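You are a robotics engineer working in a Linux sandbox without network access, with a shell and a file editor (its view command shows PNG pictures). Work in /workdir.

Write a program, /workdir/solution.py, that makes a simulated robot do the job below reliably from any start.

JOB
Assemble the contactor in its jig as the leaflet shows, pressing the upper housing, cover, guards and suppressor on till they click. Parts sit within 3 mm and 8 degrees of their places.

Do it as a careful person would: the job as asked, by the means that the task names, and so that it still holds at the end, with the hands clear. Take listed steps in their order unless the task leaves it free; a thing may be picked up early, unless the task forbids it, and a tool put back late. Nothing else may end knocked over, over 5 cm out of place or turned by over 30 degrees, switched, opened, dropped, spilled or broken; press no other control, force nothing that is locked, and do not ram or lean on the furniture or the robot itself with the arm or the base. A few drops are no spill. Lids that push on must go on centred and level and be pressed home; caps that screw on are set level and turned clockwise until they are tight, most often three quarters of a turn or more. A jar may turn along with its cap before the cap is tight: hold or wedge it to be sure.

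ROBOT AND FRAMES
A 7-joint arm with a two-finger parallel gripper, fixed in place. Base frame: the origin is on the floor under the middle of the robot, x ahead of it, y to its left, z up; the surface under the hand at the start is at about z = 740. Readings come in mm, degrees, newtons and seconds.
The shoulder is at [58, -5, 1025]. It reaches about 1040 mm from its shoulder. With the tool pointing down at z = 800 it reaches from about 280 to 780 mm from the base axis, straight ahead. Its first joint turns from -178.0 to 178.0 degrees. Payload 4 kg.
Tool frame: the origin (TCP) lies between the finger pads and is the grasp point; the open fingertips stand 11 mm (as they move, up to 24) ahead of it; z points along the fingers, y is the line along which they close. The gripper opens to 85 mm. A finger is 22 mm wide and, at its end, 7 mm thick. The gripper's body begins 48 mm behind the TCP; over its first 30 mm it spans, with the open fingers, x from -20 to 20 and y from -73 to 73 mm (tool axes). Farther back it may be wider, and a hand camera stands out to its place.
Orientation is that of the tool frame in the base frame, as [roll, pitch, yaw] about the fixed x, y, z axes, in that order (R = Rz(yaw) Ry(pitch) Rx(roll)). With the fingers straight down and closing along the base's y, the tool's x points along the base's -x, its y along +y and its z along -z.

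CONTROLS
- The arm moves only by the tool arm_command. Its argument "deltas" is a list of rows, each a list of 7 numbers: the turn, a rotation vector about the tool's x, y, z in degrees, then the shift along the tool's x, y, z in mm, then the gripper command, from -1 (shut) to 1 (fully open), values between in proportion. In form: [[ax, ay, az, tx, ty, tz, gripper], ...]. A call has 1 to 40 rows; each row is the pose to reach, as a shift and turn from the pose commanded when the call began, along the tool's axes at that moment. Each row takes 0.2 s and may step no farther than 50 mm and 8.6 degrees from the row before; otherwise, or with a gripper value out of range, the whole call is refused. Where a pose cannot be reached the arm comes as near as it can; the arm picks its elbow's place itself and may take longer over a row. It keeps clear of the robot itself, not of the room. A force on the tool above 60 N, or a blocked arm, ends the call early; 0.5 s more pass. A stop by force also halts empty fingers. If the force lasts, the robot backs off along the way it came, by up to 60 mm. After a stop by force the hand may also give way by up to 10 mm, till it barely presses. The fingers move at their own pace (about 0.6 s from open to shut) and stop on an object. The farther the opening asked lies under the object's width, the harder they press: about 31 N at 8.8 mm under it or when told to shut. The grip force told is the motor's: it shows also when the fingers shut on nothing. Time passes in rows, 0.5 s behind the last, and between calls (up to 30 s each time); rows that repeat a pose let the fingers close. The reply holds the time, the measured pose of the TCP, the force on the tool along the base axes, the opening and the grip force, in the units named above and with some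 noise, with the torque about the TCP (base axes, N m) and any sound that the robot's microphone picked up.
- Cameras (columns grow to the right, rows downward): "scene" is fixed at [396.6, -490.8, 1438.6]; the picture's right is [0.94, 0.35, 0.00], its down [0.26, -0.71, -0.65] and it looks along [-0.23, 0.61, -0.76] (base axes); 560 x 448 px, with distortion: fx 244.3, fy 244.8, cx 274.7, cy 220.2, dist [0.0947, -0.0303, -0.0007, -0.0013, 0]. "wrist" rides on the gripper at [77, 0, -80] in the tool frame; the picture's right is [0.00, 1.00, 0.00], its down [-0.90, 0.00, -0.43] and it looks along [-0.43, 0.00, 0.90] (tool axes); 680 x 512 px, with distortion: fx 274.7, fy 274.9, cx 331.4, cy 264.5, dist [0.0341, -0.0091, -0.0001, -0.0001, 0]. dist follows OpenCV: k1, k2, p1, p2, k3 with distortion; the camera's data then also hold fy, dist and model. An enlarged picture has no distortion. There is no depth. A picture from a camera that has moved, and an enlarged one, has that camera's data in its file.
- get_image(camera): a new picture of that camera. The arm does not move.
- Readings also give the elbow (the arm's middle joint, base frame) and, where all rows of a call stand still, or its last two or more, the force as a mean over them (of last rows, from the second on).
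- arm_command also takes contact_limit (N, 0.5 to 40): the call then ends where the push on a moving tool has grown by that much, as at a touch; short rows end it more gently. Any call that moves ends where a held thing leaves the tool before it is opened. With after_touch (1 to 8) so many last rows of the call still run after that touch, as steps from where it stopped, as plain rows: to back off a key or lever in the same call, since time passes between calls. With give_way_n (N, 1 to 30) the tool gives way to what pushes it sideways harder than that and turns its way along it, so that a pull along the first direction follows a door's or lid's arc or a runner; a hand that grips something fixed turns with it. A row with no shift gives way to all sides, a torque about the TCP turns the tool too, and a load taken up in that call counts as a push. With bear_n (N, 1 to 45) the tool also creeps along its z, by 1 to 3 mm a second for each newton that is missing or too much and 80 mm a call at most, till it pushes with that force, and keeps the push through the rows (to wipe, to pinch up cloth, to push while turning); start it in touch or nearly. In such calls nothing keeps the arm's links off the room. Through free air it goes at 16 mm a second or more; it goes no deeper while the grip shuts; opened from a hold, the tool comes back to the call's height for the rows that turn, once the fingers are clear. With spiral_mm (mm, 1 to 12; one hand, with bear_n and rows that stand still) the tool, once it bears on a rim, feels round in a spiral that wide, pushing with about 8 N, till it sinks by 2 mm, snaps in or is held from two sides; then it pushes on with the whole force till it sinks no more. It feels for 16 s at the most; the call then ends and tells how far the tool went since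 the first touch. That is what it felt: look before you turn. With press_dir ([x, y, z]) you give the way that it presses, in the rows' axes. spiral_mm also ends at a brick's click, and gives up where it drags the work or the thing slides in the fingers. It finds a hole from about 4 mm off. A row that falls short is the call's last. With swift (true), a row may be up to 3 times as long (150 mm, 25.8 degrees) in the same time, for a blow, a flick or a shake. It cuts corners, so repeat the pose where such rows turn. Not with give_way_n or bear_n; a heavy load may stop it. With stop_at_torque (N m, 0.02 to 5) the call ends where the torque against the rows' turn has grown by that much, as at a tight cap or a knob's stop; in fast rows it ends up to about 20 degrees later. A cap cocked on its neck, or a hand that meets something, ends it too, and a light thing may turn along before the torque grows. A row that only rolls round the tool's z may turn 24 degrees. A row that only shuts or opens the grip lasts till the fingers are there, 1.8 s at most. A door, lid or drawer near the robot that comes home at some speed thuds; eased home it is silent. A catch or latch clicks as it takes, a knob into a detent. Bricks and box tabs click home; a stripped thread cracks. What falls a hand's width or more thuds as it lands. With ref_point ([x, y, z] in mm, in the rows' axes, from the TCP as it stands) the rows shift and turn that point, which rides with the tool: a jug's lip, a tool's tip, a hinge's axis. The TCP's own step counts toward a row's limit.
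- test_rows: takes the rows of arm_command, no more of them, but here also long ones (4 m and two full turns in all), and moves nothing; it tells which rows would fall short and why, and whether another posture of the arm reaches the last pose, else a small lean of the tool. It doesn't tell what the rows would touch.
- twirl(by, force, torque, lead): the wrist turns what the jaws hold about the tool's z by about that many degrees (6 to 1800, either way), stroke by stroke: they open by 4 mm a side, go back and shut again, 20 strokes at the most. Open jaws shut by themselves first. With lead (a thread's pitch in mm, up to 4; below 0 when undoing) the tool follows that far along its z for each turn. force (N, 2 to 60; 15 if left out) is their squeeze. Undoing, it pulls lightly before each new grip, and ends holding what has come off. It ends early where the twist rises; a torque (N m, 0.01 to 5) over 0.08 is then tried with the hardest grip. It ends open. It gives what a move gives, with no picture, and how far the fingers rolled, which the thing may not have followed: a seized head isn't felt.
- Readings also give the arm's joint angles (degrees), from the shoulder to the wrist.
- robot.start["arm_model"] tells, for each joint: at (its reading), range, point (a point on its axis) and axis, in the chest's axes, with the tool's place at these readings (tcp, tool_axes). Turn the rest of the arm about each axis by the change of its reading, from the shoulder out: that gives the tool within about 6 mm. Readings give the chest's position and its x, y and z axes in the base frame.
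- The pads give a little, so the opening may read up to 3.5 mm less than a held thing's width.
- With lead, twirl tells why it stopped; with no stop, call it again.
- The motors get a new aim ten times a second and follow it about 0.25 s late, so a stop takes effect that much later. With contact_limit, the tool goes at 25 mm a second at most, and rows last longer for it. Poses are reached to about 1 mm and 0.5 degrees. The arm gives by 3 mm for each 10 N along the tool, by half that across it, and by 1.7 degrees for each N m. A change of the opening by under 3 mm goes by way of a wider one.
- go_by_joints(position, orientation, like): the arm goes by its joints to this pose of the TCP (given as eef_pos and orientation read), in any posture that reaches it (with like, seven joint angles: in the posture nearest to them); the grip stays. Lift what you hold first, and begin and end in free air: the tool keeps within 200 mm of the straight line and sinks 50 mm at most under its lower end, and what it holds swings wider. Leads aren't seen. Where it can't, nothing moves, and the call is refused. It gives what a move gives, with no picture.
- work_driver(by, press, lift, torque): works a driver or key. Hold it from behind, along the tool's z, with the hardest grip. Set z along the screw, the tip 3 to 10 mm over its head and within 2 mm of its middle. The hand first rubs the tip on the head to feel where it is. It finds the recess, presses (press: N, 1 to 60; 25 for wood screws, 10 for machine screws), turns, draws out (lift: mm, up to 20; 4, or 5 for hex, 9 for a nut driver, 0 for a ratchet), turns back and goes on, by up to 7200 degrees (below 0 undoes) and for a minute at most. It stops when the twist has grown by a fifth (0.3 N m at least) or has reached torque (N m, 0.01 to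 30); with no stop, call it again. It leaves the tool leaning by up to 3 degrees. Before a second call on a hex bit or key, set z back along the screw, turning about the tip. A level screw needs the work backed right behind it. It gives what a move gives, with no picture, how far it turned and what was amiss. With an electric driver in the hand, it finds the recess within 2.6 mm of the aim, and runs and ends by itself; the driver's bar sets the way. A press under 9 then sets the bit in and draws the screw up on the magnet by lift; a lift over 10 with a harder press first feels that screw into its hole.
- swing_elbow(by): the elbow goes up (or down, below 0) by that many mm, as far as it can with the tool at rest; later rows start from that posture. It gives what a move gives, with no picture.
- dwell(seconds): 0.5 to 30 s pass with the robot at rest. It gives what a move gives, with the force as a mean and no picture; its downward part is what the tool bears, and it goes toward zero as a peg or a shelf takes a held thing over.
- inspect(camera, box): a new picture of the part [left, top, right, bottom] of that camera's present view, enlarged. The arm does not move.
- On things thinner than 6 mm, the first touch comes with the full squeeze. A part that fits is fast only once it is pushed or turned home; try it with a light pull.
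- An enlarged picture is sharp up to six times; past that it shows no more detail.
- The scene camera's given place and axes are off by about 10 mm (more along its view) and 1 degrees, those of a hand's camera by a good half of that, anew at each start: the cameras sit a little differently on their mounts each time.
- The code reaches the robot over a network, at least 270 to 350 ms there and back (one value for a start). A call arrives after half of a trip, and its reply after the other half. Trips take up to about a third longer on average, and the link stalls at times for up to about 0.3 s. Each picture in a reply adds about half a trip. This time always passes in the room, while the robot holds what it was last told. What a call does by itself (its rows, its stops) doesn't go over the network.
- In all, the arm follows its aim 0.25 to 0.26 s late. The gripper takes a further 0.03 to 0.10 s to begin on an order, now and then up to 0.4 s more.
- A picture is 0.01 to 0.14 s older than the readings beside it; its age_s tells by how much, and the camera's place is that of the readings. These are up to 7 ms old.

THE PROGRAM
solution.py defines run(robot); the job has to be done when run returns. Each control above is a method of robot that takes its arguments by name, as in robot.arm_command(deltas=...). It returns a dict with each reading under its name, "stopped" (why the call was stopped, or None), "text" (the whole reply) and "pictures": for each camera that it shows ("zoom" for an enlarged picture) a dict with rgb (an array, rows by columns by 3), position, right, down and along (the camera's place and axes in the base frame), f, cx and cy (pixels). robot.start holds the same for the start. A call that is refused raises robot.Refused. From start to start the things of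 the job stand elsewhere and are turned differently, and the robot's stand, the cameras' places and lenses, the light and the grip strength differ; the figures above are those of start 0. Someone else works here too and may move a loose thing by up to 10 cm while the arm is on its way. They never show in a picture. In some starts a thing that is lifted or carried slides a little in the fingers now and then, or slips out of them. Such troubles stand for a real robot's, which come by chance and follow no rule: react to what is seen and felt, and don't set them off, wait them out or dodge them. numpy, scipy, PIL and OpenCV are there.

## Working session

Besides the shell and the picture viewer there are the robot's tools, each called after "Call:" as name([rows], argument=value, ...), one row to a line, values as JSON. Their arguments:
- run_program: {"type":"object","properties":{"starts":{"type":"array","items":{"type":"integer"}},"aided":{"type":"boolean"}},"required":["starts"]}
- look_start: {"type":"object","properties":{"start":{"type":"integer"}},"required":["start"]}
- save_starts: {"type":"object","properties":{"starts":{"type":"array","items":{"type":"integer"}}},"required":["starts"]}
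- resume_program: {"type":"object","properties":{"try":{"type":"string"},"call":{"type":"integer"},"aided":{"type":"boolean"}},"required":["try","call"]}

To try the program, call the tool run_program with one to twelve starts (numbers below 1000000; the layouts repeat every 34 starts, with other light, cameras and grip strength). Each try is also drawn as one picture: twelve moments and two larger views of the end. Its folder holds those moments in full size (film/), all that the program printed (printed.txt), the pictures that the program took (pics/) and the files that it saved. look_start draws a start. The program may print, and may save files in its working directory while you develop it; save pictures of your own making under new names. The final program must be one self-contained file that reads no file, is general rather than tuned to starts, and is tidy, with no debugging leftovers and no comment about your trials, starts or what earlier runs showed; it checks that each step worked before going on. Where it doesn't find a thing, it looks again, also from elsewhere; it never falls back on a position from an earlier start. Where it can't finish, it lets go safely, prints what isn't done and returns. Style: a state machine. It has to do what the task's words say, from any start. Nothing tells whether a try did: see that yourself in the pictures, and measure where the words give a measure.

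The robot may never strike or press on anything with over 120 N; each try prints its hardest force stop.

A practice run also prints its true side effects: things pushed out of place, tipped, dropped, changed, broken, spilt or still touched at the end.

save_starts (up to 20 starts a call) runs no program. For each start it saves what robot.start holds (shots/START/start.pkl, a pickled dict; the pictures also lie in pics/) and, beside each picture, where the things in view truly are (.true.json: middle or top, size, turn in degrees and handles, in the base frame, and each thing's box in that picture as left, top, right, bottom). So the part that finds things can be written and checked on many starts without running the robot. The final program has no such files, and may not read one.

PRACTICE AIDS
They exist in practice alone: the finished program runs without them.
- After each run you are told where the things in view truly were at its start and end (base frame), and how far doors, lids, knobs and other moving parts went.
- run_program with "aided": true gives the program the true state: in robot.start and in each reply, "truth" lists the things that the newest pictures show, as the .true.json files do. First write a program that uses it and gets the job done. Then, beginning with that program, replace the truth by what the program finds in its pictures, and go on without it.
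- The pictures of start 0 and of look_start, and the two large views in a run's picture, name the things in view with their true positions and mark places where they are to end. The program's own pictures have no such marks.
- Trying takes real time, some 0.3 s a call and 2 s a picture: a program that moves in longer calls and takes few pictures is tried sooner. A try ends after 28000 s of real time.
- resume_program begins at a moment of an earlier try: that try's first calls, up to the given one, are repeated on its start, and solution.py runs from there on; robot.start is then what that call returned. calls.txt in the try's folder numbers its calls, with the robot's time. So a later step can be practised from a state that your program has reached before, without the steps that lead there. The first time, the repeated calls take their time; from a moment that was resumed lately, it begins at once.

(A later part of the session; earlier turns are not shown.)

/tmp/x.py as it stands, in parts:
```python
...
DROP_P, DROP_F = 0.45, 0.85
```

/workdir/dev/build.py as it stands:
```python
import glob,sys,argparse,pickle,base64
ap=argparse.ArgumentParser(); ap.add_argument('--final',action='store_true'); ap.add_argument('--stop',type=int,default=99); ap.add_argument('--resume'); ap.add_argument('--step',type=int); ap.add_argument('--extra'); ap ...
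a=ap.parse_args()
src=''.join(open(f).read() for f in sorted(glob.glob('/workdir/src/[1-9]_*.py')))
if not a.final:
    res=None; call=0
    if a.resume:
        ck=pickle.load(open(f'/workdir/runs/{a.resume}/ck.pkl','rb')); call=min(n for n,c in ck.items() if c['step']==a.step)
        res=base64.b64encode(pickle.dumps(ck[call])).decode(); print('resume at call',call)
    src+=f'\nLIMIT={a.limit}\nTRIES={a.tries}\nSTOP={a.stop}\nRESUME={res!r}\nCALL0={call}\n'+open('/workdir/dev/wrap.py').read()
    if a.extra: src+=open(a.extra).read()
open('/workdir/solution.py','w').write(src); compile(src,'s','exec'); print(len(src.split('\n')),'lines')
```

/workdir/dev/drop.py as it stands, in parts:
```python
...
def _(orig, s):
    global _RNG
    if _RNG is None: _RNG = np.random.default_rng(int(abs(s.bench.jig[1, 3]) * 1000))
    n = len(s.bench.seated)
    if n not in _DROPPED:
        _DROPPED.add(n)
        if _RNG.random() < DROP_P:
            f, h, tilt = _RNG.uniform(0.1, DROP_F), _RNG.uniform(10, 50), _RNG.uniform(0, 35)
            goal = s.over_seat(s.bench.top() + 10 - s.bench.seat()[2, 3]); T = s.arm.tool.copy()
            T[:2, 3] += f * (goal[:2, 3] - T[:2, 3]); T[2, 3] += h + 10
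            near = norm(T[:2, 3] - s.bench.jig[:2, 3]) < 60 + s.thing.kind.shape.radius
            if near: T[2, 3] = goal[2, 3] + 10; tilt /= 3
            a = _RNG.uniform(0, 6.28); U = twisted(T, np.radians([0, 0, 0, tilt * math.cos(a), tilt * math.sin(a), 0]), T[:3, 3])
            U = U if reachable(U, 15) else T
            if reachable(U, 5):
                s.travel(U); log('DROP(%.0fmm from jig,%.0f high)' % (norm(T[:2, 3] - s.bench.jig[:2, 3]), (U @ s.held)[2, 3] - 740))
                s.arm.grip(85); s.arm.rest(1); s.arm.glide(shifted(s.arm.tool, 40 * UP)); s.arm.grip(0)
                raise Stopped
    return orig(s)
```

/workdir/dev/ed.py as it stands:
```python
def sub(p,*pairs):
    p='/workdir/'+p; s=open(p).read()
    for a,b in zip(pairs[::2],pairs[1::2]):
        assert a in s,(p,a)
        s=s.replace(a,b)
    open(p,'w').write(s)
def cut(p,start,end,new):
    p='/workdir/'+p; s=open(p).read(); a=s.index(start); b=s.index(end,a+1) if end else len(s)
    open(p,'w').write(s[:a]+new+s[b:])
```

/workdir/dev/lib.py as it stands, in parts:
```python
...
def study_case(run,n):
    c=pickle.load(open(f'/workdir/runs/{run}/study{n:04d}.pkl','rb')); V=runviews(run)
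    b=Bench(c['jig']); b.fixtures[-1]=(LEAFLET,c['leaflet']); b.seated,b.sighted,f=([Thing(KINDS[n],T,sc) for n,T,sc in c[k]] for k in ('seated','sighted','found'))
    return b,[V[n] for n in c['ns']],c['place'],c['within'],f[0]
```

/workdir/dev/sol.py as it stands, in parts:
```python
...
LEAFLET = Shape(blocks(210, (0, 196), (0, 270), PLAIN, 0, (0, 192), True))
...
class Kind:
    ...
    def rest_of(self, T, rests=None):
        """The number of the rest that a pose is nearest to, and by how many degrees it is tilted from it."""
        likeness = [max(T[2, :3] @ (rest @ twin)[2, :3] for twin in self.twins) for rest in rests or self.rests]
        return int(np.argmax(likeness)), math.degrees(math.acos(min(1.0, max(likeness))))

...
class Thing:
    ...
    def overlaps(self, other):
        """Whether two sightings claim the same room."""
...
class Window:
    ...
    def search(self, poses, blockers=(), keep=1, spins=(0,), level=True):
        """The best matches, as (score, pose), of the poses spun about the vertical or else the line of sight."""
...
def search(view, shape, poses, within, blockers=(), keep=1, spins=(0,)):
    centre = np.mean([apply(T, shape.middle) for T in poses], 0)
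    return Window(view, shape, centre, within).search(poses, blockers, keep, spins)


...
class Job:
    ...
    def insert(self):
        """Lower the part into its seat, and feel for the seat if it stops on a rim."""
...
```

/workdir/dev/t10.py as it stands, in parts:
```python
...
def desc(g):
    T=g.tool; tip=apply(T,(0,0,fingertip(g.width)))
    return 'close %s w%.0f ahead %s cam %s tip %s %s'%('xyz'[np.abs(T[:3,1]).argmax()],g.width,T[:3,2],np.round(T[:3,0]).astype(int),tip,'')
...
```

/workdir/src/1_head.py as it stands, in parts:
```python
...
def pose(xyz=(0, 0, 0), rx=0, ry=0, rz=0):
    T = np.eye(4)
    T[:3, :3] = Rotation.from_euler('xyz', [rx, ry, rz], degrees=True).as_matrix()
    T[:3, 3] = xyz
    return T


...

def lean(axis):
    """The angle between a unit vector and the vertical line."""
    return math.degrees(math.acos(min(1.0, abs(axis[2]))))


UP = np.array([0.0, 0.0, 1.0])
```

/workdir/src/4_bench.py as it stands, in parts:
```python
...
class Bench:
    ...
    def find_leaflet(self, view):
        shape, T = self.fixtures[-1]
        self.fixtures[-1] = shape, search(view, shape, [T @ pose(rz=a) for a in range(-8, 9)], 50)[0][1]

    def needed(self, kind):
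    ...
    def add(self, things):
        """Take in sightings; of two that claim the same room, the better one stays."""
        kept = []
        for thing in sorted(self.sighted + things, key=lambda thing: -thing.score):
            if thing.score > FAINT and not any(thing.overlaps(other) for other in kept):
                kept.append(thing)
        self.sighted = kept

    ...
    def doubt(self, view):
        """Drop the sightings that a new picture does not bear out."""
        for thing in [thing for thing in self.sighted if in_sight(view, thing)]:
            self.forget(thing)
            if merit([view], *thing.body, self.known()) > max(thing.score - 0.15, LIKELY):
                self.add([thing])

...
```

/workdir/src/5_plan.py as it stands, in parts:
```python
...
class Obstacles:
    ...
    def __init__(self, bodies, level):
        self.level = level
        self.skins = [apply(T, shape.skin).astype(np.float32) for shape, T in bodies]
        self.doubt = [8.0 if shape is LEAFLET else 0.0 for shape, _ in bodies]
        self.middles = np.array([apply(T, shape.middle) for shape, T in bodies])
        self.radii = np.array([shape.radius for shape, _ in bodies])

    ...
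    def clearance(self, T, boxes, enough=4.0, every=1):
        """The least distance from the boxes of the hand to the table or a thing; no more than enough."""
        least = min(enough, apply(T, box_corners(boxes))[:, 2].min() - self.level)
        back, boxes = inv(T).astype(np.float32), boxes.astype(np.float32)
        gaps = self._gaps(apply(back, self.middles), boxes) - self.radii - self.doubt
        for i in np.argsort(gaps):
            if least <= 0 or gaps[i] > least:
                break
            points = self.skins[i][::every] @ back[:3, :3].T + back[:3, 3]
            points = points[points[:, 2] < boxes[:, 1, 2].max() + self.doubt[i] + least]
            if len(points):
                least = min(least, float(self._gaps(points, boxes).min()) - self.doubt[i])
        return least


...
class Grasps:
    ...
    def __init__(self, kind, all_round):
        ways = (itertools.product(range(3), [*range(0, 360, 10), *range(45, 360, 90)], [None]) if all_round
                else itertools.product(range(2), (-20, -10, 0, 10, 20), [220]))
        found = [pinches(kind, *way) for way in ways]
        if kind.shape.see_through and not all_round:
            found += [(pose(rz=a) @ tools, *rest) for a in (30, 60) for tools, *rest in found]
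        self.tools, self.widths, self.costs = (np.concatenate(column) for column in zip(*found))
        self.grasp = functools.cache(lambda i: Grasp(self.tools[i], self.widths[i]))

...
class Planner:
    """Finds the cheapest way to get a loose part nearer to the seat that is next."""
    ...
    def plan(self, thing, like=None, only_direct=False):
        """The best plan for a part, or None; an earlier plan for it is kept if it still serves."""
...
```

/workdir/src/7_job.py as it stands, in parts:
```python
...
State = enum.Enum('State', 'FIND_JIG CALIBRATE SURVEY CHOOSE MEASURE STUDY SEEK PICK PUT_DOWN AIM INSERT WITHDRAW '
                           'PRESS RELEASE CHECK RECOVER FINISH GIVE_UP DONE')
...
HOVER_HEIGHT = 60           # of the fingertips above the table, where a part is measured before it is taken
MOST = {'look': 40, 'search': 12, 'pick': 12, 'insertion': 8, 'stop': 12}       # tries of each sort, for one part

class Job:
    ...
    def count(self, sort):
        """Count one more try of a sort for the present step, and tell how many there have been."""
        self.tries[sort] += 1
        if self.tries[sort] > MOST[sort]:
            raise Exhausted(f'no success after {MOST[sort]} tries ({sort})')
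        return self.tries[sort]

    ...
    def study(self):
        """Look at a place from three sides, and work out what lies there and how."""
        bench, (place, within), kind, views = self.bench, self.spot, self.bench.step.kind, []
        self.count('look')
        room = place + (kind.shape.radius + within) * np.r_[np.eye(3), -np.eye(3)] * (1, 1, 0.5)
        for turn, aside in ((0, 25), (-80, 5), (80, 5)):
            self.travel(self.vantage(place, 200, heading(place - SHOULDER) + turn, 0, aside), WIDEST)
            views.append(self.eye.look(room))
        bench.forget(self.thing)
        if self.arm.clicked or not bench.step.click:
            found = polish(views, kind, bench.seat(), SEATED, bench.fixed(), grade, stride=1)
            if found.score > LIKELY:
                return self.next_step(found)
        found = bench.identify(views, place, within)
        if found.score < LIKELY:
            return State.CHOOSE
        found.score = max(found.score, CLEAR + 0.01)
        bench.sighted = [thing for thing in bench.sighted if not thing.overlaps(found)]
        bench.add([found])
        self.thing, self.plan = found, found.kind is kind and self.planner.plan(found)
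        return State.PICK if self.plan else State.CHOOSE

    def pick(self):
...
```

View /tmp/m.png

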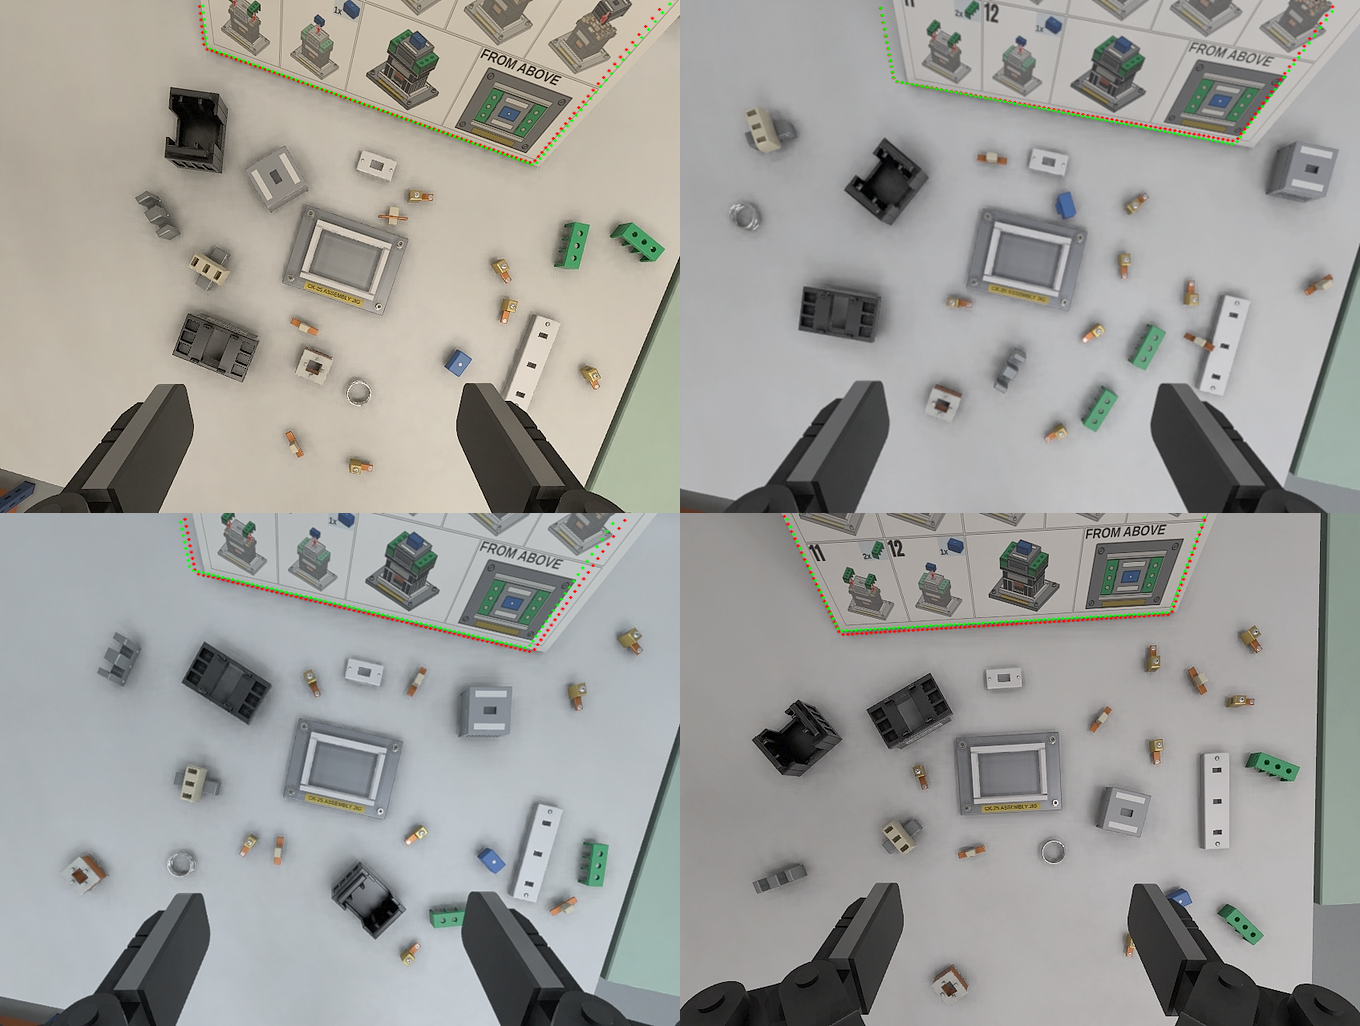

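```bash
cd /workdir && export OMP_NUM_THREADS=1 OPENBLAS_NUM_THREADS=1 && python - <<'EOF'
import sys; sys.path.insert(0,'dev')
from ed import *
sub('src/4_bench.py','''        shape, T = self.fixtures[-1]
        self.fixtures[-1] = shape, search(view, shape, [T @ pose(rz=a) for a in range(-8, 9)], 50)[0][1]
''','''        """Find where the leaflet stands; to be safe, take it as a little steeper than it is."""
        poses = [self.fixtures[-1][1] @ pose(rz=a) for a in range(-8, 9)]
        self.fixtures[-1] = LEAFLET, search(view, LEAFLET, poses, 50)[0][1] @ pose(rx=4)
''')
sub('src/5_plan.py','''        self.doubt = [8.0 if shape is LEAFLET else 0.0 for shape, _ in bodies]
''','',' - self.radii - self.doubt',' - self.radii',' + self.doubt[i] + least',' + least','.min()) - self.doubt[i])','.min()))',
'[*range(0, 360, 10), *range(45, 360, 90)]','[*range(5, 360, 10), 0, 90, 180, 270]')
sub('src/1_head.py','''def lean(axis):
    """The angle between a unit vector and the vertical line."""
    return math.degrees(math.acos(min(1.0, abs(axis[2]))))


''','')
sub('dev/lib.py','MOUNT0=','def lean(axis): return math.degrees(math.acos(min(1.0, abs(axis[2]))))\nMOUNT0=')
EOF
cat > dev/t37.py <<'EOF'
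from lib import *
from t10 import desc
b,vs,place,within,t=study_case('023_start3',787); b.fixtures[-1]=(LEAFLET,b.fixtures[-1][1]@pose(rx=4))
b.sighted=[x for x in b.sighted if not x.overlaps(t)]; b.add([t]); P=Planner(b)
for k in range(3):
    t0=time.time(); p=P.plan(t); print(p and (desc(p.grasp),p.final,p.goal[:3,3],t.kind.rest_of(p.goal),'lean %.0f %.0f'%(lean((t.pose@p.grasp.tool)[:3,2]),lean((p.goal@p.grasp.tool)[:3,2])),'cost %.1f'%p.cost),'%.1fs'%(time.time()-t0))
    if not p or p.final: break
    t.pose=p.goal
EOF
python dev/t37.py; python dev/t19.py; cat /tmp/bash_jobs.1000/44b4d6e5e520/stdout | sed -n 9,10p
```

```text
('close x w12 ahead [0.   0.82 0.57] cam [ 0 -1  1] tip [ 0.   -4.97 23.93] ', False, array([364.8 , 337.36, 744.08]), (2, 0.0), 'lean 35 35', 'cost 8.5') 3.4s
('close x w12 ahead [ 0.    0.82 -0.57] cam [0 1 1] tip [ 0.   -4.49 12.25] ', False, array([375.33, 343.44, 740.08]), (0, 0.0), 'lean 35 55', 'cost 10.1') 3.9s
('close x w12 ahead [ 0.  0. -1.] cam [0 1 0] tip [ 0.   -3.75 12.  ] ', True, array([579.99, 122.81, 813.9 ]), (0, 0.016012367666032527), 'lean 0 0', 'cost 3.3') 0.0s
('close x w12 ahead [ 0.  1. -0.] cam [0 0 1] tip [ 0.    1.   22.16] ', False, array([424.2 , 266.81, 744.28]), (2, 0.0), 'lean 0 0', 'cost 5.0') 2.0s
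('close x w12 ahead [ 0.    0.82 -0.57] cam [0 1 1] tip [ 0.   -4.49 12.25] ', False, array([434.73, 272.89, 740.28]), (0, 0.0), 'lean 35 55', 'cost 10.1') 3.0s
('close x w12 ahead [ 0.  0. -1.] cam [0 1 0] tip [ 0.  -2.5 12. ] ', True, array([578.8 , 172.77, 813.37]), (0, 0.18193272959664647), 'lean 0 0', 'cost 3.3') 0.0s
lower housing 40214 1.3s [0, 1, 2, 3] of 4
    1 [-0. -1.  0.] x68 c7 55/35>0 | x68 c3 0/0>seat 0s
    2 [-1.  0.  0.] y54 c7 35/55>0 | x68 c3 0/0>seat 0s
    3 [-0.  0. -1.] y54 c6 35/55>2 | y54 c7 35/55>0 | x68 c3 0/0>seat 0s
core 142972 1.7s [0, 1, 2, 3] of 4
    1 [-0. -1.  0.] x52 c6 45/45>0 | y16 c2 0/0>seat 1s
    2 [1. 0. 0.] z30 c6 45/45>1 | x52 c6 45/45>0 | y16 c2 0/0>seat 2s
    3 [-0.  0. -1.] x52 c6 45/45>1 | x52 c6 35/55>0 | y16 c2 0/0>seat 1s
coil 138652 1.9s [0, 1, 2, 3] of 4
    1 [1. 0. 0.] y38 c2 0/0>1 | y38 c6 45/45>0 | y38 c2 0/0>seat 1s
    2 [0. 1. 0.] x34 c6 45/45>0 | y38 c2 0/0>seat 1s
    3 [-0.  0. -1.] y38 c6 35/55>1 | y38 c6 45/45>0 | y38 c2 0/0>seat 1s
spring 121892 1.3s [0, 1] of 2
    1 [1. 0. 0.] z14 c2 0/0>1 | y31 c7 45/45>0 | y31 c3 0/0>seat 10s
carrier 122530 2.0s [0, 1, 2, 3, 4, 5, 6] of 7
    1 [0.   0.78 0.63] x20 c4 51/0>seat 0s
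    2 [ 0.63 -0.78  0.  ] z17 c5 39/39>1 | x20 c4 51/0>seat 1s
    3 [0.63 0.78 0.  ] z17 c5 24/41>1 | x20 c4 51/0>seat 1s
    4 [-0. -1.  0.] x20 c6 45/45>0 | x20 c2 0/0>seat 0s
    5 [ 0.68  0.   -0.73] y16 c5 22/55>2 | x20 c7 51/55>0 | x20 c2 0/0>seat 1s
    6 [-0.  0. -1.] x20 c10 55/51>2 | x20 c8 51/55>0 | x20 c2 0/0>seat 1s
upper housing 38148 1.1s [0, 1, 2, 3] of 4
    1 [0.95 0.   0.32] y54 c5 27/45>0 | y54 c3 0/0>seat 0s
    2 [0. 1. 0.] z30 c2 0/0>2 | z30 c7 55/39>1 | y54 c6 52/20>seat 1s
    3 [-0.  0. -1.] y54 c2 0/0>3 | y54 c7 55/53>1 | y54 c6 52/20>seat 1s
terminal 87250 0.9s [0, 1, 2, 3, 4] of 5
    1 [0. 1. 0.] x14 c9 55/35>0 | y11 c3 0/0>seat 1s
    2 [-0. -1.  0.] x14 c9 55/35>0 | y11 c3 0/0>seat 1s
    3 [-1.  0.  0.] z17 c11 35/55>1 | x14 c9 55/35>0 | y11 c3 0/0>seat 1s
    4 [-0.  0. -1.] x14 c11 35/55>1 | x14 c11 35/55>0 | y11 c3 0/0>seat 1s
bridge 74206 1.0s [0, 1, 2, 3, 4] of 5
    1 [0.52 0.   0.85] y8 c5 22/10>seat 2s
    2 [-0. -1.  0.] x12 c9 55/35>0 | y8 c3 0/0>seat 1s
    3 [ 0.7   0.   -0.72] y8 c3 1/1>3 | y8 c14 51/53>1 | y8 c3 32/0>seat 1s
    4 [-0.  0. -1.] y8 c4 25/19>3 | y8 c14 51/53>1 | y8 c3 32/0>seat 1s
cover 147070 2.9s [0, 1, 2, 3] of 4
    1 [1. 0. 0.] y54 c2 0/0>1 | y54 c6 45/45>0 | x50 c2 0/0>seat 1s
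    2 [0. 1. 0.] x50 c6 45/45>0 | x50 c2 0/0>seat 0s
    3 [-0.  0. -1.] x50 c6 45/45>2 | z30 c7 35/55>1 | y54 c6 45/45>0 | x50 c2 0/0>seat 3s
guard 122876 1.3s [0, 1, 2, 3] of 4
    1 [1. 0. 0.] z17 c2 0/0>1 | y54 c6 45/45>0 | y54 c3 0/0>seat 2s
    2 [-0. -1.  0.] x19 c6 55/35>0 | y54 c3 0/0>seat 1s
    3 [-0.  0. -1.] x19 c6 35/55>2 | x19 c6 35/55>0 | y54 c3 0/0>seat 3s
suppressor 124018 1.1s [0, 1, 2, 3, 4, 5] of 6
    1 [0.58 0.   0.81] y18 c4 26/10>seat 0s
    2 [0.   0.71 0.71] x28 c4 45/0>seat 0s
    3 [0. 1. 0.] x28 c6 45/45>0 | x28 c2 0/0>seat 0s
    4 [-1.  0.  0.] y18 c4 15/39>1 | y18 c3 36/0>seat 2s
    5 [-0.  0. -1.] x28 c7 35/55>3 | x28 c6 35/55>0 | x28 c2 0/0>seat 2s
023_start7 78s 19  low.64 cor.66 coi.67 spr.70 car.65 upp.64 ter.72 ter.69 ter.65 ter.65 ter.65 ter.52 bri.71r2 bri.69 bri.64 cov.66 gua.81 gua.69 sup.64 | extra [('cor', 0.38)]
023_start9 65s 19  low.64 cor.66 coi.76 spr.76 car.74 upp.66 ter.74 ter.74 ter.71 ter.71 ter.70 ter.67 bri.66 bri.66 bri.57 cov.74 gua.78 gua.77 sup.56 | extra [('spr', 0.41), ('bri', 0.41)]
```

```bash
cd /workdir && for r in runs/011* runs/022* runs/023*; do echo "$r: $(grep -c 'left the\|leaves\|no longer' $r/log.txt) $(grep -c RECOVER $r/log.txt) drops $(grep -c '^DROP' $r/log.txt) steps $(grep -c '^seated' $r/log.txt)"; done; grep -h stopped runs/022*/log.txt runs/023*/log.txt | sed 's/.*stopped/stopped/; s/row [0-9]*/row N/' | cut -c1-90 | sort | uniq -c | sort -rn | head; python dev/summ.py 022 | sed 's/\[[^]]*S\.[0-9]*\]//g; s/ h-\?0\.[0-9]//g'
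```

```text
runs/011_start0:   drops  steps 
runs/011_start1:   drops  steps 
runs/011_start10:   drops  steps 
runs/011_start5:   drops  steps 
runs/011_start6:   drops  steps 
runs/011_start9:   drops  steps 
runs/022_start0: 1 1 drops 0 steps 19
runs/022_start1: 0 0 drops 0 steps 19
runs/022_start10: 0 0 drops 0 steps 19
runs/022_start2: 1 1 drops 0 steps 19
runs/022_start5: 2 2 drops 0 steps 19
runs/022_start7: 1 1 drops 0 steps 5
runs/023_start3: 0 4 drops 4 steps 14
runs/023_start4: 1 11 drops 9 steps 11
runs/023_start7: 0 6 drops 4 steps 5
runs/023_start9: 0 10 drops 10 steps 19
     54 stopped in row N: the force on the tool changed by as much as was asked; the commanded pos
      6 stopped in row N: the held thing left the tool; the commanded pose is now the measured one
## 022_start0 lowe SURVEY SEEK; core h1.2; coil; spri h1.4; carr STOP( in row 9: the held thing left the tool; the comma) RECOVER SEEK; uppe b10 snap; term; term; term h2.8; term; term; term h2.5; brid; brid; brid PUT_DOWN PUT_DOWN; cove snap; guar snap; guar snap; supp snap || left:  FINISH
## 022_start1 lowe SURVEY; core h1.0; coil; spri; carr; uppe b10 snap h-1.3; term; term; term h2.7; term; term; term; brid; brid h1.0; brid; cove snap; guar snap; guar PUT_DOWN snap; supp snap || left:  FINISH
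## 022_start2 lowe SURVEY b10 h-1.2; core; coil; spri; carr; uppe b10 snap; term; term SEEK; term h3.2; term; term; term thud STOP( in row 17: the held thing left the tool; the comm) RECOVER SEEK h2.6; brid; brid; brid; cove snap; guar snap; guar snap; supp snap || left:  FINISH
## 022_start5 lowe SURVEY h1.1; core; coil; spri h1.3; carr STOP( in row 7: the held thing left the tool; the comma) RECOVER SEEK SLID[1.4, 0.3, 0.0]/-2; uppe b10 snap; term; term; term h2.8; term; term SLID[0.5, 0.2, 1.1]/-1; term h2.1; brid; brid; brid; cove snap; guar snap; guar STOP( in row 10: the held thing left the tool; the comm) RECOVER SEEK PUT_DOWN PUT_DOWN b10 snap; supp SLID[0.1, 0.1, 2.2]/3 snap || left:  FINISH
## 022_start7 lowe SURVEY SLID[0.2, -0.1, 2.8]/0; core SLID[0.3, -0.1, 4.5]/-0; coil; spri SLID[0.3, -0.1, 0.0]/-3 b10; carr || left: .61 .46 .55 .49 .48 thud STOP( in row 7: the held thing left the tool; the comma) RECOVER SEEK SEEK SEEK SEEK SEEK
## 022_start10 lowe SURVEY; core SEEK SEEK SEEK; coil; spri; carr; uppe b10 snap; term b10; term; term h3.1; term b10; term b10; term h2.5; brid; brid; brid PUT_DOWN; cove PUT_DOWN snap; guar snap; guar snap; supp snap || left:  FINISHgrep: runs/011_start0/log.txt: No such file or directory
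grep: runs/011_start0/log.txt: No such file or directory
grep: runs/011_start0/log.txt: No such file or directory
grep: runs/011_start0/log.txt: No such file or directory
grep: runs/011_start1/log.txt: No such file or directory
grep: runs/011_start1/log.txt: No such file or directory
grep: runs/011_start1/log.txt: No such file or directory
grep: runs/011_start1/log.txt: No such file or directory
grep: runs/011_start10/log.txt: No such file or directory
grep: runs/011_start10/log.txt: No such file or directory
grep: runs/011_start10/log.txt: No such file or directory
grep: runs/011_start10/log.txt: No such file or directory
grep: runs/011_start5/log.txt: No such file or directory
grep: runs/011_start5/log.txt: No such file or directory
grep: runs/011_start5/log.txt: No such file or directory
grep: runs/011_start5/log.txt: No such file or directory
grep: runs/011_start6/log.txt: No such file or directory
grep: runs/011_start6/log.txt: No such file or directory
grep: runs/011_start6/log.txt: No such file or directory
grep: runs/011_start6/log.txt: No such file or directory
grep: runs/011_start9/log.txt: No such file or directory
grep: runs/011_start9/log.txt: No such file or directory
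grep: runs/011_start9/log.txt: No such file or directory
grep: runs/011_start9/log.txt: No such file or directory
```

```bash
cd /workdir && python - <<'EOF'
import sys; sys.path.insert(0,'dev')
from ed import *
sub('src/7_job.py',"""        self.thing, self.plan = found, found.kind is kind and self.planner.plan(found)
        return State.PICK if self.plan else State.CHOOSE
""","""        if found.kind is not kind:
            return State.CHOOSE
        self.count('plan')
        self.thing, self.plan = found, self.planner.plan(found)
        return State.PICK if self.plan else State.CHOOSE
""","MOST = {'look': 40, 'search': 12, 'pick': 12, 'insertion': 8, 'stop': 12}       # tries of each sort, for one part",
"MOST = {'look': 40, 'search': 12, 'plan': 14, 'pick': 12, 'insertion': 8, 'stop': 12}       # tries for one part")
sub('dev/drop.py','_RNG.uniform(0.1, DROP_F)','_RNG.uniform(*DROP_F)')
EOF
(cat dev/drop.py; echo "DROP_P, DROP_F = 0.5, (0.85, 1.0)") > /tmp/x.py; python dev/build.py --tries 7 --limit 9000 --extra /tmp/x.py
```

```text
2009 lines
```

Call:
run_program(starts=[3,6,8,11,12,13], aided=true)

```text
start 3: the program ran to its end; ended at 1680 s after 564 calls; force stops 0; side effects: none; picture: runs/024_start3/film.png
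truly, at the start (base frame, mm): lower housing middle [442.0, 57.0, 763.0], turned 58.0 degrees; magnet core middle [663.0, 411.0, 755.0], turned -16.0 degrees; copper coil middle [394.0, 417.0, 751.0], turned -39.0 degrees; return spring middle [433.0, 299.0, 747.0], turned 113.0 degrees; contact carrier middle [539.0, 297.0, 757.0], turned -93.0 degrees; brass terminal middle [382.0, -18.0, 748.0], turned 151.0 degrees; brass terminal middle [742.0, -138.0, 748.0], turned 27.0 degrees; brass terminal middle [474.0, 220.0, 748.0], turned -23.0 degrees; brass terminal middle [817.0, -185.0, 748.0], turned 56.0 degrees; brass terminal middle [533.0, 15.0, 748.0], turned -36.0 degrees; brass terminal middle [687.0, 181.0, 748.0], turned 37.0 degrees; contact bridge middle [717.0, 58.0, 751.0], turned -16.0 degrees; contact bridge middle [477.0, 180.0, 751.0], turned 4.0 degrees; contact bridge middle [486.0, -195.0, 751.0], turned -45.0 degrees; upper housing middle [661.0, 277.0, 758.0], turned -110.0 degrees; arc cover middle [698.0, -29.0, 755.0], turned 102.0 degrees
truly, at the end (base frame, mm): lower housing middle [595.0, 123.0, 773.0], turned 90.0 degrees; copper coil middle [596.0, 122.0, 775.0], turned -90.0 degrees; contact carrier middle [596.0, 123.0, 805.0], turned -90.0 degrees; brass terminal middle [346.0, 178.0, 745.0], turned 10.0 degrees; brass terminal middle [595.0, 150.0, 819.0], turned 91.0 degrees; brass terminal middle [581.0, 96.0, 819.0], turned -90.0 degrees; brass terminal middle [595.0, 96.0, 819.0], turned -90.0 degrees; brass terminal middle [580.0, 150.0, 819.0], turned 91.0 degrees; brass terminal middle [611.0, 150.0, 819.0], turned 90.0 degrees; contact bridge middle [717.0, 58.0, 751.0], turned -16.0 degrees; contact bridge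 middle [477.0, 180.0, 751.0], turned 4.0 degrees; contact bridge middle [486.0, -195.0, 751.0], turned -45.0 degrees; upper housing middle [595.0, 123.0, 804.0], turned -90.0 degrees; arc cover middle [698.0, -29.0, 755.0], turned 102.0 degrees; finger guard middle [547.0, -216.0, 749.0], turned 99.0 degrees; finger guard middle [441.0, -57.0, 749.0], turned 18.0 degrees
Stopped: no success after 14 tries (plan). Not put in: 1 x terminal, 3 x bridge, 1 x cover, 2 x guard, 1 x suppressor
dev: 11 seated, 564 calls, 2452s

start 6: the program ran to its end; ended at 3621 s after 1226 calls; force stops 0; side effects: none; picture: runs/024_start6/film.png
truly, at the start (base frame, mm): lower housing middle [587.0, 449.0, 763.0], turned -108.0 degrees; magnet core middle [410.0, 111.0, 755.0], turned -2.0 degrees; copper coil middle [547.0, 311.0, 751.0], turned 18.0 degrees; return spring middle [424.0, 352.0, 747.0], turned 176.0 degrees; contact carrier middle [467.0, 191.0, 757.0], turned 13.0 degrees; brass terminal middle [448.0, -128.0, 748.0], turned 161.0 degrees; brass terminal middle [385.0, -243.0, 748.0], turned 2.0 degrees; brass terminal middle [391.0, -211.0, 748.0], turned 171.0 degrees; brass terminal middle [680.0, -184.0, 748.0], turned 14.0 degrees; brass terminal middle [528.0, 0.0, 748.0], turned 46.0 degrees; brass terminal middle [522.0, -276.0, 748.0], turned -175.0 degrees; contact bridge middle [716.0, -27.0, 751.0], turned 105.0 degrees; contact bridge middle [733.0, -83.0, 751.0], turned -12.0 degrees; contact bridge middle [670.0, -22.0, 751.0], turned 92.0 degrees; upper housing middle [702.0, 230.0, 758.0], turned -45.0 degrees; arc cover middle [582.0, -91.0, 755.0], turned 119.0 degrees
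truly, at the end (base frame, mm): lower housing middle [595.0, 74.0, 773.0], turned -90.0 degrees; brass terminal middle [580.0, 101.0, 819.0], turned 90.0 degrees; brass terminal middle [611.0, 100.0, 819.0], turned 90.0 degrees; brass terminal middle [595.0, 46.0, 819.0], turned -91.0 degrees; brass terminal middle [610.0, 47.0, 819.0], turned -90.0 degrees; brass terminal middle [595.0, 101.0, 819.0], turned 91.0 degrees; brass terminal middle [581.0, 47.0, 819.0], turned -90.0 degrees; upper housing middle [595.0, 74.0, 804.0], turned -90.0 degrees; arc cover middle [595.0, 74.0, 831.0], turned 90.0 degrees; finger guard middle [595.0, 39.0, 826.0], turned -90.0 degrees; finger guard middle [596.0, 109.0, 826.0], turned 90.0 degrees; surge suppressor middle [595.0, 74.0, 851.0], turned 90.0 degrees; leaflet middle [881.0, 85.0, 873.0], turned -90.0 degrees
The contactor is assembled.
dev: 19 seated, 1226 calls, 4716s

start 8: the program ran to its end; ended at 2329 s after 827 calls; force stops 0; side effects: none; picture: runs/024_start8/film.png
truly, at the start (base frame, mm): lower housing middle [484.0, -16.0, 763.0], turned 101.0 degrees; magnet core middle [588.0, 364.0, 755.0], turned 1.0 degrees; copper coil middle [488.0, 272.0, 751.0], turned -115.0 degrees; return spring middle [492.0, 74.0, 747.0], turned -118.0 degrees; contact carrier middle [675.0, 279.0, 757.0], turned -177.0 degrees; brass terminal middle [456.0, 125.0, 748.0], turned 160.0 degrees; brass terminal middle [582.0, -268.0, 748.0], turned 79.0 degrees; brass terminal middle [470.0, -99.0, 748.0], turned -116.0 degrees; brass terminal middle [557.0, 215.0, 748.0], turned -16.0 degrees; brass terminal middle [579.0, -45.0, 748.0], turned 134.0 degrees; brass terminal middle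 [641.0, 153.0, 748.0], turned -142.0 degrees; contact bridge middle [587.0, -112.0, 751.0], turned 78.0 degrees; contact bridge middle [741.0, -55.0, 751.0], turned 142.0 degrees; contact bridge middle [715.0, 20.0, 751.0], turned 90.0 degrees; upper housing middle [726.0, 148.0, 758.0], turned 119.0 degrees; arc cover middle [384.0, 135.0, 755.0], turned -13.0 degrees
truly, at the end (base frame, mm): lower housing middle [595.0, 73.0, 773.0], turned 90.0 degrees; contact carrier middle [595.0, 74.0, 805.0], turned 90.0 degrees; brass terminal middle [580.0, 46.0, 819.0], turned -90.0 degrees; brass terminal middle [610.0, 100.0, 819.0], turned 91.0 degrees; brass terminal middle [595.0, 46.0, 819.0], turned -90.0 degrees; brass terminal middle [610.0, 46.0, 819.0], turned -90.0 degrees; brass terminal middle [595.0, 100.0, 819.0], turned 90.0 degrees; brass terminal middle [580.0, 100.0, 819.0], turned 90.0 degrees; contact bridge middle [436.0, 273.0, 751.0], turned 120.0 degrees; contact bridge middle [580.0, 74.0, 825.0], turned -91.0 degrees; contact bridge middle [600.0, 69.0, 826.0], turned 90.0 degrees; upper housing middle [595.0, 73.0, 804.0], turned -90.0 degrees; arc cover middle [384.0, 135.0, 755.0], turned -13.0 degrees; finger guard middle [638.0, -120.0, 749.0], turned 84.0 degrees; finger guard middle [700.0, -158.0, 749.0], turned 170.0 degrees; surge suppressor middle [736.0, 343.0, 750.0], turned 161.0 degrees
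Stopped: no success after 8 tries (insertion). Not put in: 2 x bridge, 1 x cover, 2 x guard, 1 x suppressor
dev: 13 seated, 827 calls, 3358s

start 11: the program ran to its end; ended at 3080 s after 1069 calls; force stops 0; side effects: ck bridge is still touched; picture: runs/024_start11/film.png
truly, at the start (base frame, mm): lower housing middle [448.0, 334.0, 763.0], turned 169.0 degrees; magnet core middle [545.0, 298.0, 755.0], turned 58.0 degrees; copper coil middle [792.0, 218.0, 751.0], turned 127.0 degrees; return spring middle [611.0, 35.0, 747.0], turned 28.0 degrees; contact carrier middle [719.0, 283.0, 757.0], turned -24.0 degrees; brass terminal middle [794.0, -179.0, 748.0], turned 161.0 degrees; brass terminal middle [479.0, 70.0, 748.0], turned 25.0 degrees; brass terminal middle [650.0, 354.0, 748.0], turned -30.0 degrees; brass terminal middle [672.0, 82.0, 748.0], turned -16.0 degrees; brass terminal middle [399.0, 65.0, 748.0], turned -6.0 degrees; brass terminal middle [597.0, -177.0, 748.0], turned 88.0 degrees; contact bridge middle [524.0, 144.0, 751.0], turned -107.0 degrees; contact bridge middle [756.0, -11.0, 751.0], turned -79.0 degrees; contact bridge middle [788.0, -76.0, 751.0], turned -9.0 degrees; upper housing middle [602.0, 422.0, 758.0], turned 10.0 degrees; arc cover middle [528.0, 217.0, 755.0], turned -65.0 degrees
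truly, at the end (base frame, mm): lower housing middle [645.0, 173.0, 773.0], turned 90.0 degrees; contact carrier middle [645.0, 173.0, 805.0], turned -90.0 degrees; brass terminal middle [630.0, 147.0, 819.0], turned -89.0 degrees; brass terminal middle [645.0, 147.0, 819.0], turned -90.0 degrees; brass terminal middle [630.0, 201.0, 819.0], turned 90.0 degrees; brass terminal middle [660.0, 200.0, 819.0], turned 92.0 degrees; brass terminal middle [660.0, 146.0, 819.0], turned -89.0 degrees; contact bridge middle [638.0, 189.0, 824.0], turned -152.0 degrees; contact bridge middle [660.0, 173.0, 825.0], turned 90.0 degrees; contact bridge middle [446.0, -27.0, 771.0], turned 90.0 degrees; upper housing middle [645.0, 173.0, 804.0], turned -90.0 degrees; arc cover middle [519.0, 213.0, 755.0], turned -74.0 degrees; finger guard middle [697.0, 8.0, 749.0], turned -12.0 degrees; finger guard middle [794.0, 29.0, 749.0], turned 2.0 degrees; brass piston middle [535.0, -398.0, 765.0], turned -90.0 degrees; clamp jaw middle [702.0, -346.0, 767.0], turned -87.0 degrees
dev: 13 seated, 1069 calls, 4063s

start 12: the program ran to its end; ended at 2114 s after 682 calls; force stops 0; side effects: ck terminal is still touched; picture: runs/024_start12/film.png
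truly, at the start (base frame, mm): lower housing middle [649.0, 474.0, 763.0], turned -91.0 degrees; magnet core middle [552.0, 380.0, 755.0], turned 137.0 degrees; copper coil middle [734.0, 413.0, 751.0], turned -116.0 degrees; return spring middle [449.0, 85.0, 747.0], turned 43.0 degrees; contact carrier middle [342.0, 238.0, 757.0], turned 16.0 degrees; brass terminal middle [509.0, 217.0, 748.0], turned 153.0 degrees; brass terminal middle [545.0, 51.0, 748.0], turned 102.0 degrees; brass terminal middle [437.0, 280.0, 748.0], turned -135.0 degrees; brass terminal middle [706.0, -99.0, 748.0], turned 45.0 degrees; brass terminal middle [452.0, 180.0, 748.0], turned -63.0 degrees; brass terminal middle [376.0, 128.0, 748.0], turned -7.0 degrees; contact bridge middle [688.0, -34.0, 751.0], turned -173.0 degrees; contact bridge middle [587.0, -166.0, 751.0], turned 121.0 degrees; contact bridge middle [494.0, 23.0, 751.0], turned -58.0 degrees; upper housing middle [344.0, 359.0, 758.0], turned 66.0 degrees; arc cover middle [653.0, 42.0, 755.0], turned -82.0 degrees
truly, at the end (base frame, mm): lower housing middle [595.0, 173.0, 773.0], turned -90.0 degrees; contact carrier middle [595.0, 172.0, 805.0], turned 90.0 degrees; brass terminal middle [581.0, 200.0, 819.0], turned 90.0 degrees; brass terminal middle [596.0, 200.0, 819.0], turned 90.0 degrees; brass terminal middle [581.0, 145.0, 819.0], turned -90.0 degrees; brass terminal middle [596.0, 146.0, 819.0], turned -90.0 degrees; brass terminal middle [429.0, 269.0, 766.0], turned 30.0 degrees; brass terminal middle [611.0, 199.0, 819.0], turned 90.0 degrees; contact bridge middle [587.0, -166.0, 751.0], turned 121.0 degrees; contact bridge middle [494.0, 23.0, 751.0], turned -58.0 degrees; upper housing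 middle [595.0, 173.0, 804.0], turned 90.0 degrees; arc cover middle [653.0, 42.0, 755.0], turned -82.0 degrees; finger guard middle [703.0, 92.0, 749.0], turned -80.0 degrees; surge suppressor middle [648.0, 289.0, 750.0], turned -124.0 degrees; leaflet middle [863.0, 142.0, 873.0], turned -89.0 degrees
dev: 11 seated, 682 calls, 2973s

start 13: the program ran to its end; ended at 2629 s after 949 calls; force stops 0; side effects: ck spring on the floor; picture: runs/024_start13/film.png
truly, at the start (base frame, mm): lower housing middle [584.0, 258.0, 763.0], turned 71.0 degrees; magnet core middle [363.0, 166.0, 755.0], turned 127.0 degrees; copper coil middle [429.0, 153.0, 751.0], turned 159.0 degrees; return spring middle [374.0, 349.0, 747.0], turned -139.0 degrees; contact carrier middle [560.0, 360.0, 757.0], turned -151.0 degrees; brass terminal middle [661.0, 45.0, 748.0], turned 176.0 degrees; brass terminal middle [488.0, 179.0, 748.0], turned -157.0 degrees; brass terminal middle [423.0, 227.0, 748.0], turned -31.0 degrees; brass terminal middle [670.0, -140.0, 748.0], turned 70.0 degrees; brass terminal middle [403.0, -107.0, 748.0], turned -51.0 degrees; brass terminal middle [409.0, 37.0, 748.0], turned -88.0 degrees; contact bridge middle [709.0, -112.0, 751.0], turned 120.0 degrees; contact bridge middle [479.0, -228.0, 751.0], turned -13.0 degrees; contact bridge middle [729.0, 39.0, 751.0], turned 61.0 degrees; upper housing middle [717.0, 202.0, 758.0], turned 1.0 degrees; arc cover middle [478.0, -6.0, 755.0], turned 21.0 degrees
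truly, at the end (base frame, mm): lower housing middle [595.0, 123.0, 773.0], turned 90.0 degrees; brass terminal middle [581.0, 150.0, 819.0], turned 90.0 degrees; brass terminal middle [611.0, 96.0, 819.0], turned -90.0 degrees; brass terminal middle [596.0, 96.0, 819.0], turned -90.0 degrees; brass terminal middle [595.0, 150.0, 819.0], turned 89.0 degrees; brass terminal middle [611.0, 150.0, 819.0], turned 90.0 degrees; brass terminal middle [580.0, 96.0, 819.0], turned -90.0 degrees; upper housing middle [595.0, 123.0, 804.0], turned -90.0 degrees; arc cover middle [595.0, 123.0, 831.0], turned 90.0 degrees; finger guard middle [595.0, 88.0, 826.0], turned 90.0 degrees; finger guard middle [595.0, 158.0, 826.0], turned 90.0 degrees; surge suppressor middle [595.0, 123.0, 851.0], turned -89.0 degrees; leaflet middle [882.0, 123.0, 873.0], turned -90.0 degrees
The contactor is assembled.
dev: 19 seated, 949 calls, 3481s
```

```bash
cd /workdir; python dev/summ.py 024 | sed 's/\[[^]]*S\.[0-9]*\]//g; s/ h-\?0\.[0-9]//g; s/mm from jig,[0-9]* high//g; s/ in row [0-9]*: the held thing left[^)]*/left/g; s/RECOVER/R/g; s/PUT_DOWN/PD/g'
```

```text
## 024_start3 lowe SURVEY; core DROP(39) R SEEK; coil; spri spr.81 r0/0; carr; uppe b10 snap; term b10; term; term DROP(49) R SEEK ter.50 r4/0 ter.63 r4/14 h3.0; term; term h1.2 || left:  ter.56 r1/29 ter.55 r1/28 ter.58 r1/19 ter.56 r1/15 ter.56 r1/31 ter.57 r1/17 ter.53 r1/32 ter.57 r1/13 ter.55 r1/19 ter.58 r1/18 ter.58 r1/19 ter.57 r1/19 ter.55 r1/28 ter.55 r1/26 ter.56 r1/29 GIVE_UP
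## 024_start6 lowe SURVEY low.68 r0/0; core SEEK; coil DROP(17) R SEEK coi.75 r0/23 PD coi.70 r0/0; spri spr.83 r0/0; carr DROP(21) R SEEK ter.38 r4/0 car.36 r3/10 SURVEY car.63 r5/0 PD car.67 r2/0 PD car.68 r1/3; uppe DROP(9) R SEEK upp.38 r1/2 upp.40 r2/9 SURVEY upp.69 r2/0 PD upp.69 r1/0 b10 snap; term SEEK ter.00 r0/0 ter.51 r3/17 SURVEY DROP(58) R SEEK b10; term DROP(44) R SEEK ter.30 r3/4 ter.75 r1/1 ter.72 r1/1 ter.72 r1/3 PD ter.65 r1/0 PD ter.68 r0/0; term h3.0; term; term DROP(32) R SEEK ter.29 r2/3 ter.72 r3/1 PD ter.69 r0/0; term ter.62 r1/0 PD ter.67 r1/0 PD ter.70 r0/0 DROP(46) R SEEK ter.67 r3/0 PD ter.70 r0/0 h3.1; brid DROP(16) R SEEK bri.18 r4/0 bri.77 r1/16; brid DROP(2) R SEEK bri.00 r0/0 bri.76 r1/26; brid; cove DROP(2) R SEEK cov.31 r2/35 cov.75 r0/22 snap; guar snap; guar snap; supp DROP(25) thud R SEEK sup.70 r3/0 PD sup.72 r2/6 snap || left:  FINISH
## 024_start8 lowe SURVEY; core DROP(36) R SEEK cor.67 r1/0 PD cor.67 r0/0; coil; spri spr.81 r0/0; carr; uppe b10 snap; term; term DROP(39) R SEEK; term DROP(28) R SEEK ter.00 r0/0 ter.75 r0/16 h2.7; term DROP(18) R SEEK ter.00 r0/0 ter.74 r1/26 PD ter.68 r1/0 PD ter.70 r0/0; term; term ter.68 r0/0 PD ter.72 r0/0 spiral; brid DROP(17) R SEEK bri.00 r0/0 bri.79 r2/27 PD bri.69 r2/0 PD SLID[0.2, -0.2, 0.9]/5 bri.73 r0/0 SLID[1.1, -0.2, 0.4]/6 b10 spiral STOP( in row 2: it sank and bears again, or is held fro) h1.0 || left: .72 .70 H.70 H.76 H.71 H.70 H.74 H.70 H.72 H.76 H.71 H.73 H.74 H.69 H.74 H.71 DROP(10) R SEEK bri.72 r2/2 b10 spiral WITHDRAW b10 spiral WITHDRAW PD bri.72 r0/0 b10 spiral WITHDRAW b10 spiral WITHDRAW PD bri.73 r0/0 b10 spiral WITHDRAW b10 spiral WITHDRAW PD bri.71 r0/0 b10 spiral WITHDRAW b10 spiral WITHDRAW PD bri.73 r0/0 GIVE_UP
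## 024_start11 lowe SURVEY; core; coil coi.49 r2/9 coi.15 r3/0 SEEK coi.32 r3/8 coi.00 r0/0 SURVEY coi.73 r0/0 PD coi.70 r0/0 DROP(23) R SEEK coi.65 r2/0 PD coi.69 r0/0 h1.1; spri spr.83 r0/0 DROP(4) R SEEK; carr b10 spiral STOP( in row 2: it sank and bears again, or is held fro) WITHDRAW; uppe DROP(27) R SEEK upp.65 r3/0 PD upp.76 r1/0 b10 snap; term DROP(35) thud R SEEK; term DROP(30) R SEEK; term DROP(54) R SEEK ter.67 r2/0 PD ter.70 r0/0 h3.1; term; term ter.66 r1/0 PD ter.68 r1/0 PD ter.69 r0/0 DROP(37) R SEEK ter.74 r2/40 PD ter.66 r0/0; term ter.65 r1/0 PD ter.68 r1/0 PD ter.70 r0/0 DROP(48) thud R SEEK h2.6; brid || left: H.71 H.76 H.64 H.75 H.77 H.69 H.74 H.77 H.71 H.78 H.76 H.73 bri.70 r2/0 PD bri.70 r2/0 PD SLID[-0.6, -0.1, 0.9]/6 bri.72 r0/0 DROP(24) R SEEK bri.42 r2/44 bri.78 r2/1 bri.70 r0/0 PD bri.68 r0/0 b10 spiral WITHDRAW b10 spiral WITHDRAW PD SLID[-0.7, 0.0, -0.0]/-3 bri.70 r0/0 b10 spiral WITHDRAW SLID[-0.6, -0.0, -0.2]/-5 b10 spiral WITHDRAW PD bri.67 r0/0 b10 spiral WITHDRAW SLID[-0.3, -0.0, -0.3]/-3 b10 spiral WITHDRAW PD bri.68 r0/0
## 024_start12 lowe SURVEY; core; coil; spri spr.81 r0/0 h-1.9; carr DROP(8) R SEEK car.59 r6/0 PD car.60 r4/0 PD car.69 r1/3 PD car.69 r0/0; uppe b10 snap; term bri.41 r4/0 SEEK ter.21 r1/0 ter.00 r0/0 ter.51 r3/15 SURVEY; term; term h2.7; term DROP(37) R SEEK bri.38 r4/0 ter.74 r2/1 PD ter.66 r2/0 PD SLID[1.2, 0.0, 0.0]/0 ter.69 r0/0 b10; term DROP(33) thud R SEEK || left: H.73 H.72 ter.67 r1/0 PD SLID[0.3, -0.0, 1.7]/-2 ter.65 r0/0 DROP(34) R SEEK ter.63 r1/0 ter.66 r1/0 ter.67 r1/0 ter.67 r1/0 ter.66 r1/0 PD SLID[2.5, 0.1, 1.1]/9 ter.67 r1/0
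## 024_start13 lowe SURVEY; core h1.0; coil; spri spr.84 r0/0 DROP(22) thud R SEEK spr.56 r1/15 spr.55 r1/28 spr.54 r1/13 spr.53 r1/10 spr.54 r1/9 spr.51 r1/0 spr.60 r1/11; carr h-1.3; uppe DROP(8) R SEEK upp.67 r3/0 PD upp.74 r1/0 b10 snap; term b10; term DROP(9) R SEEK ter.31 r4/7 ter.00 r0/0 ter.73 r0/8; term h2.6; term DROP(37) R SEEK; term; term ter.66 r1/0 PD ter.69 r0/0 DROP(11) R SEEK ter.57 r0/21 ter.48 r4/0 ter.72 r0/23 h1.2; brid h-1.6; brid DROP(18) R SEEK bri.47 r1/19 bri.74 r2/12 PD bri.70 r2/0 PD bri.70 r0/0 h-1.5; brid h-1.4; cove b10 snap; guar snap; guar DROP(53) R SEEK gua.67 r1/0 PD gua.71 r0/0 snap; supp DROP(12) R SEEK sup.23 r2/12 sup.74 r1/4 snap || left:  FINISH
```

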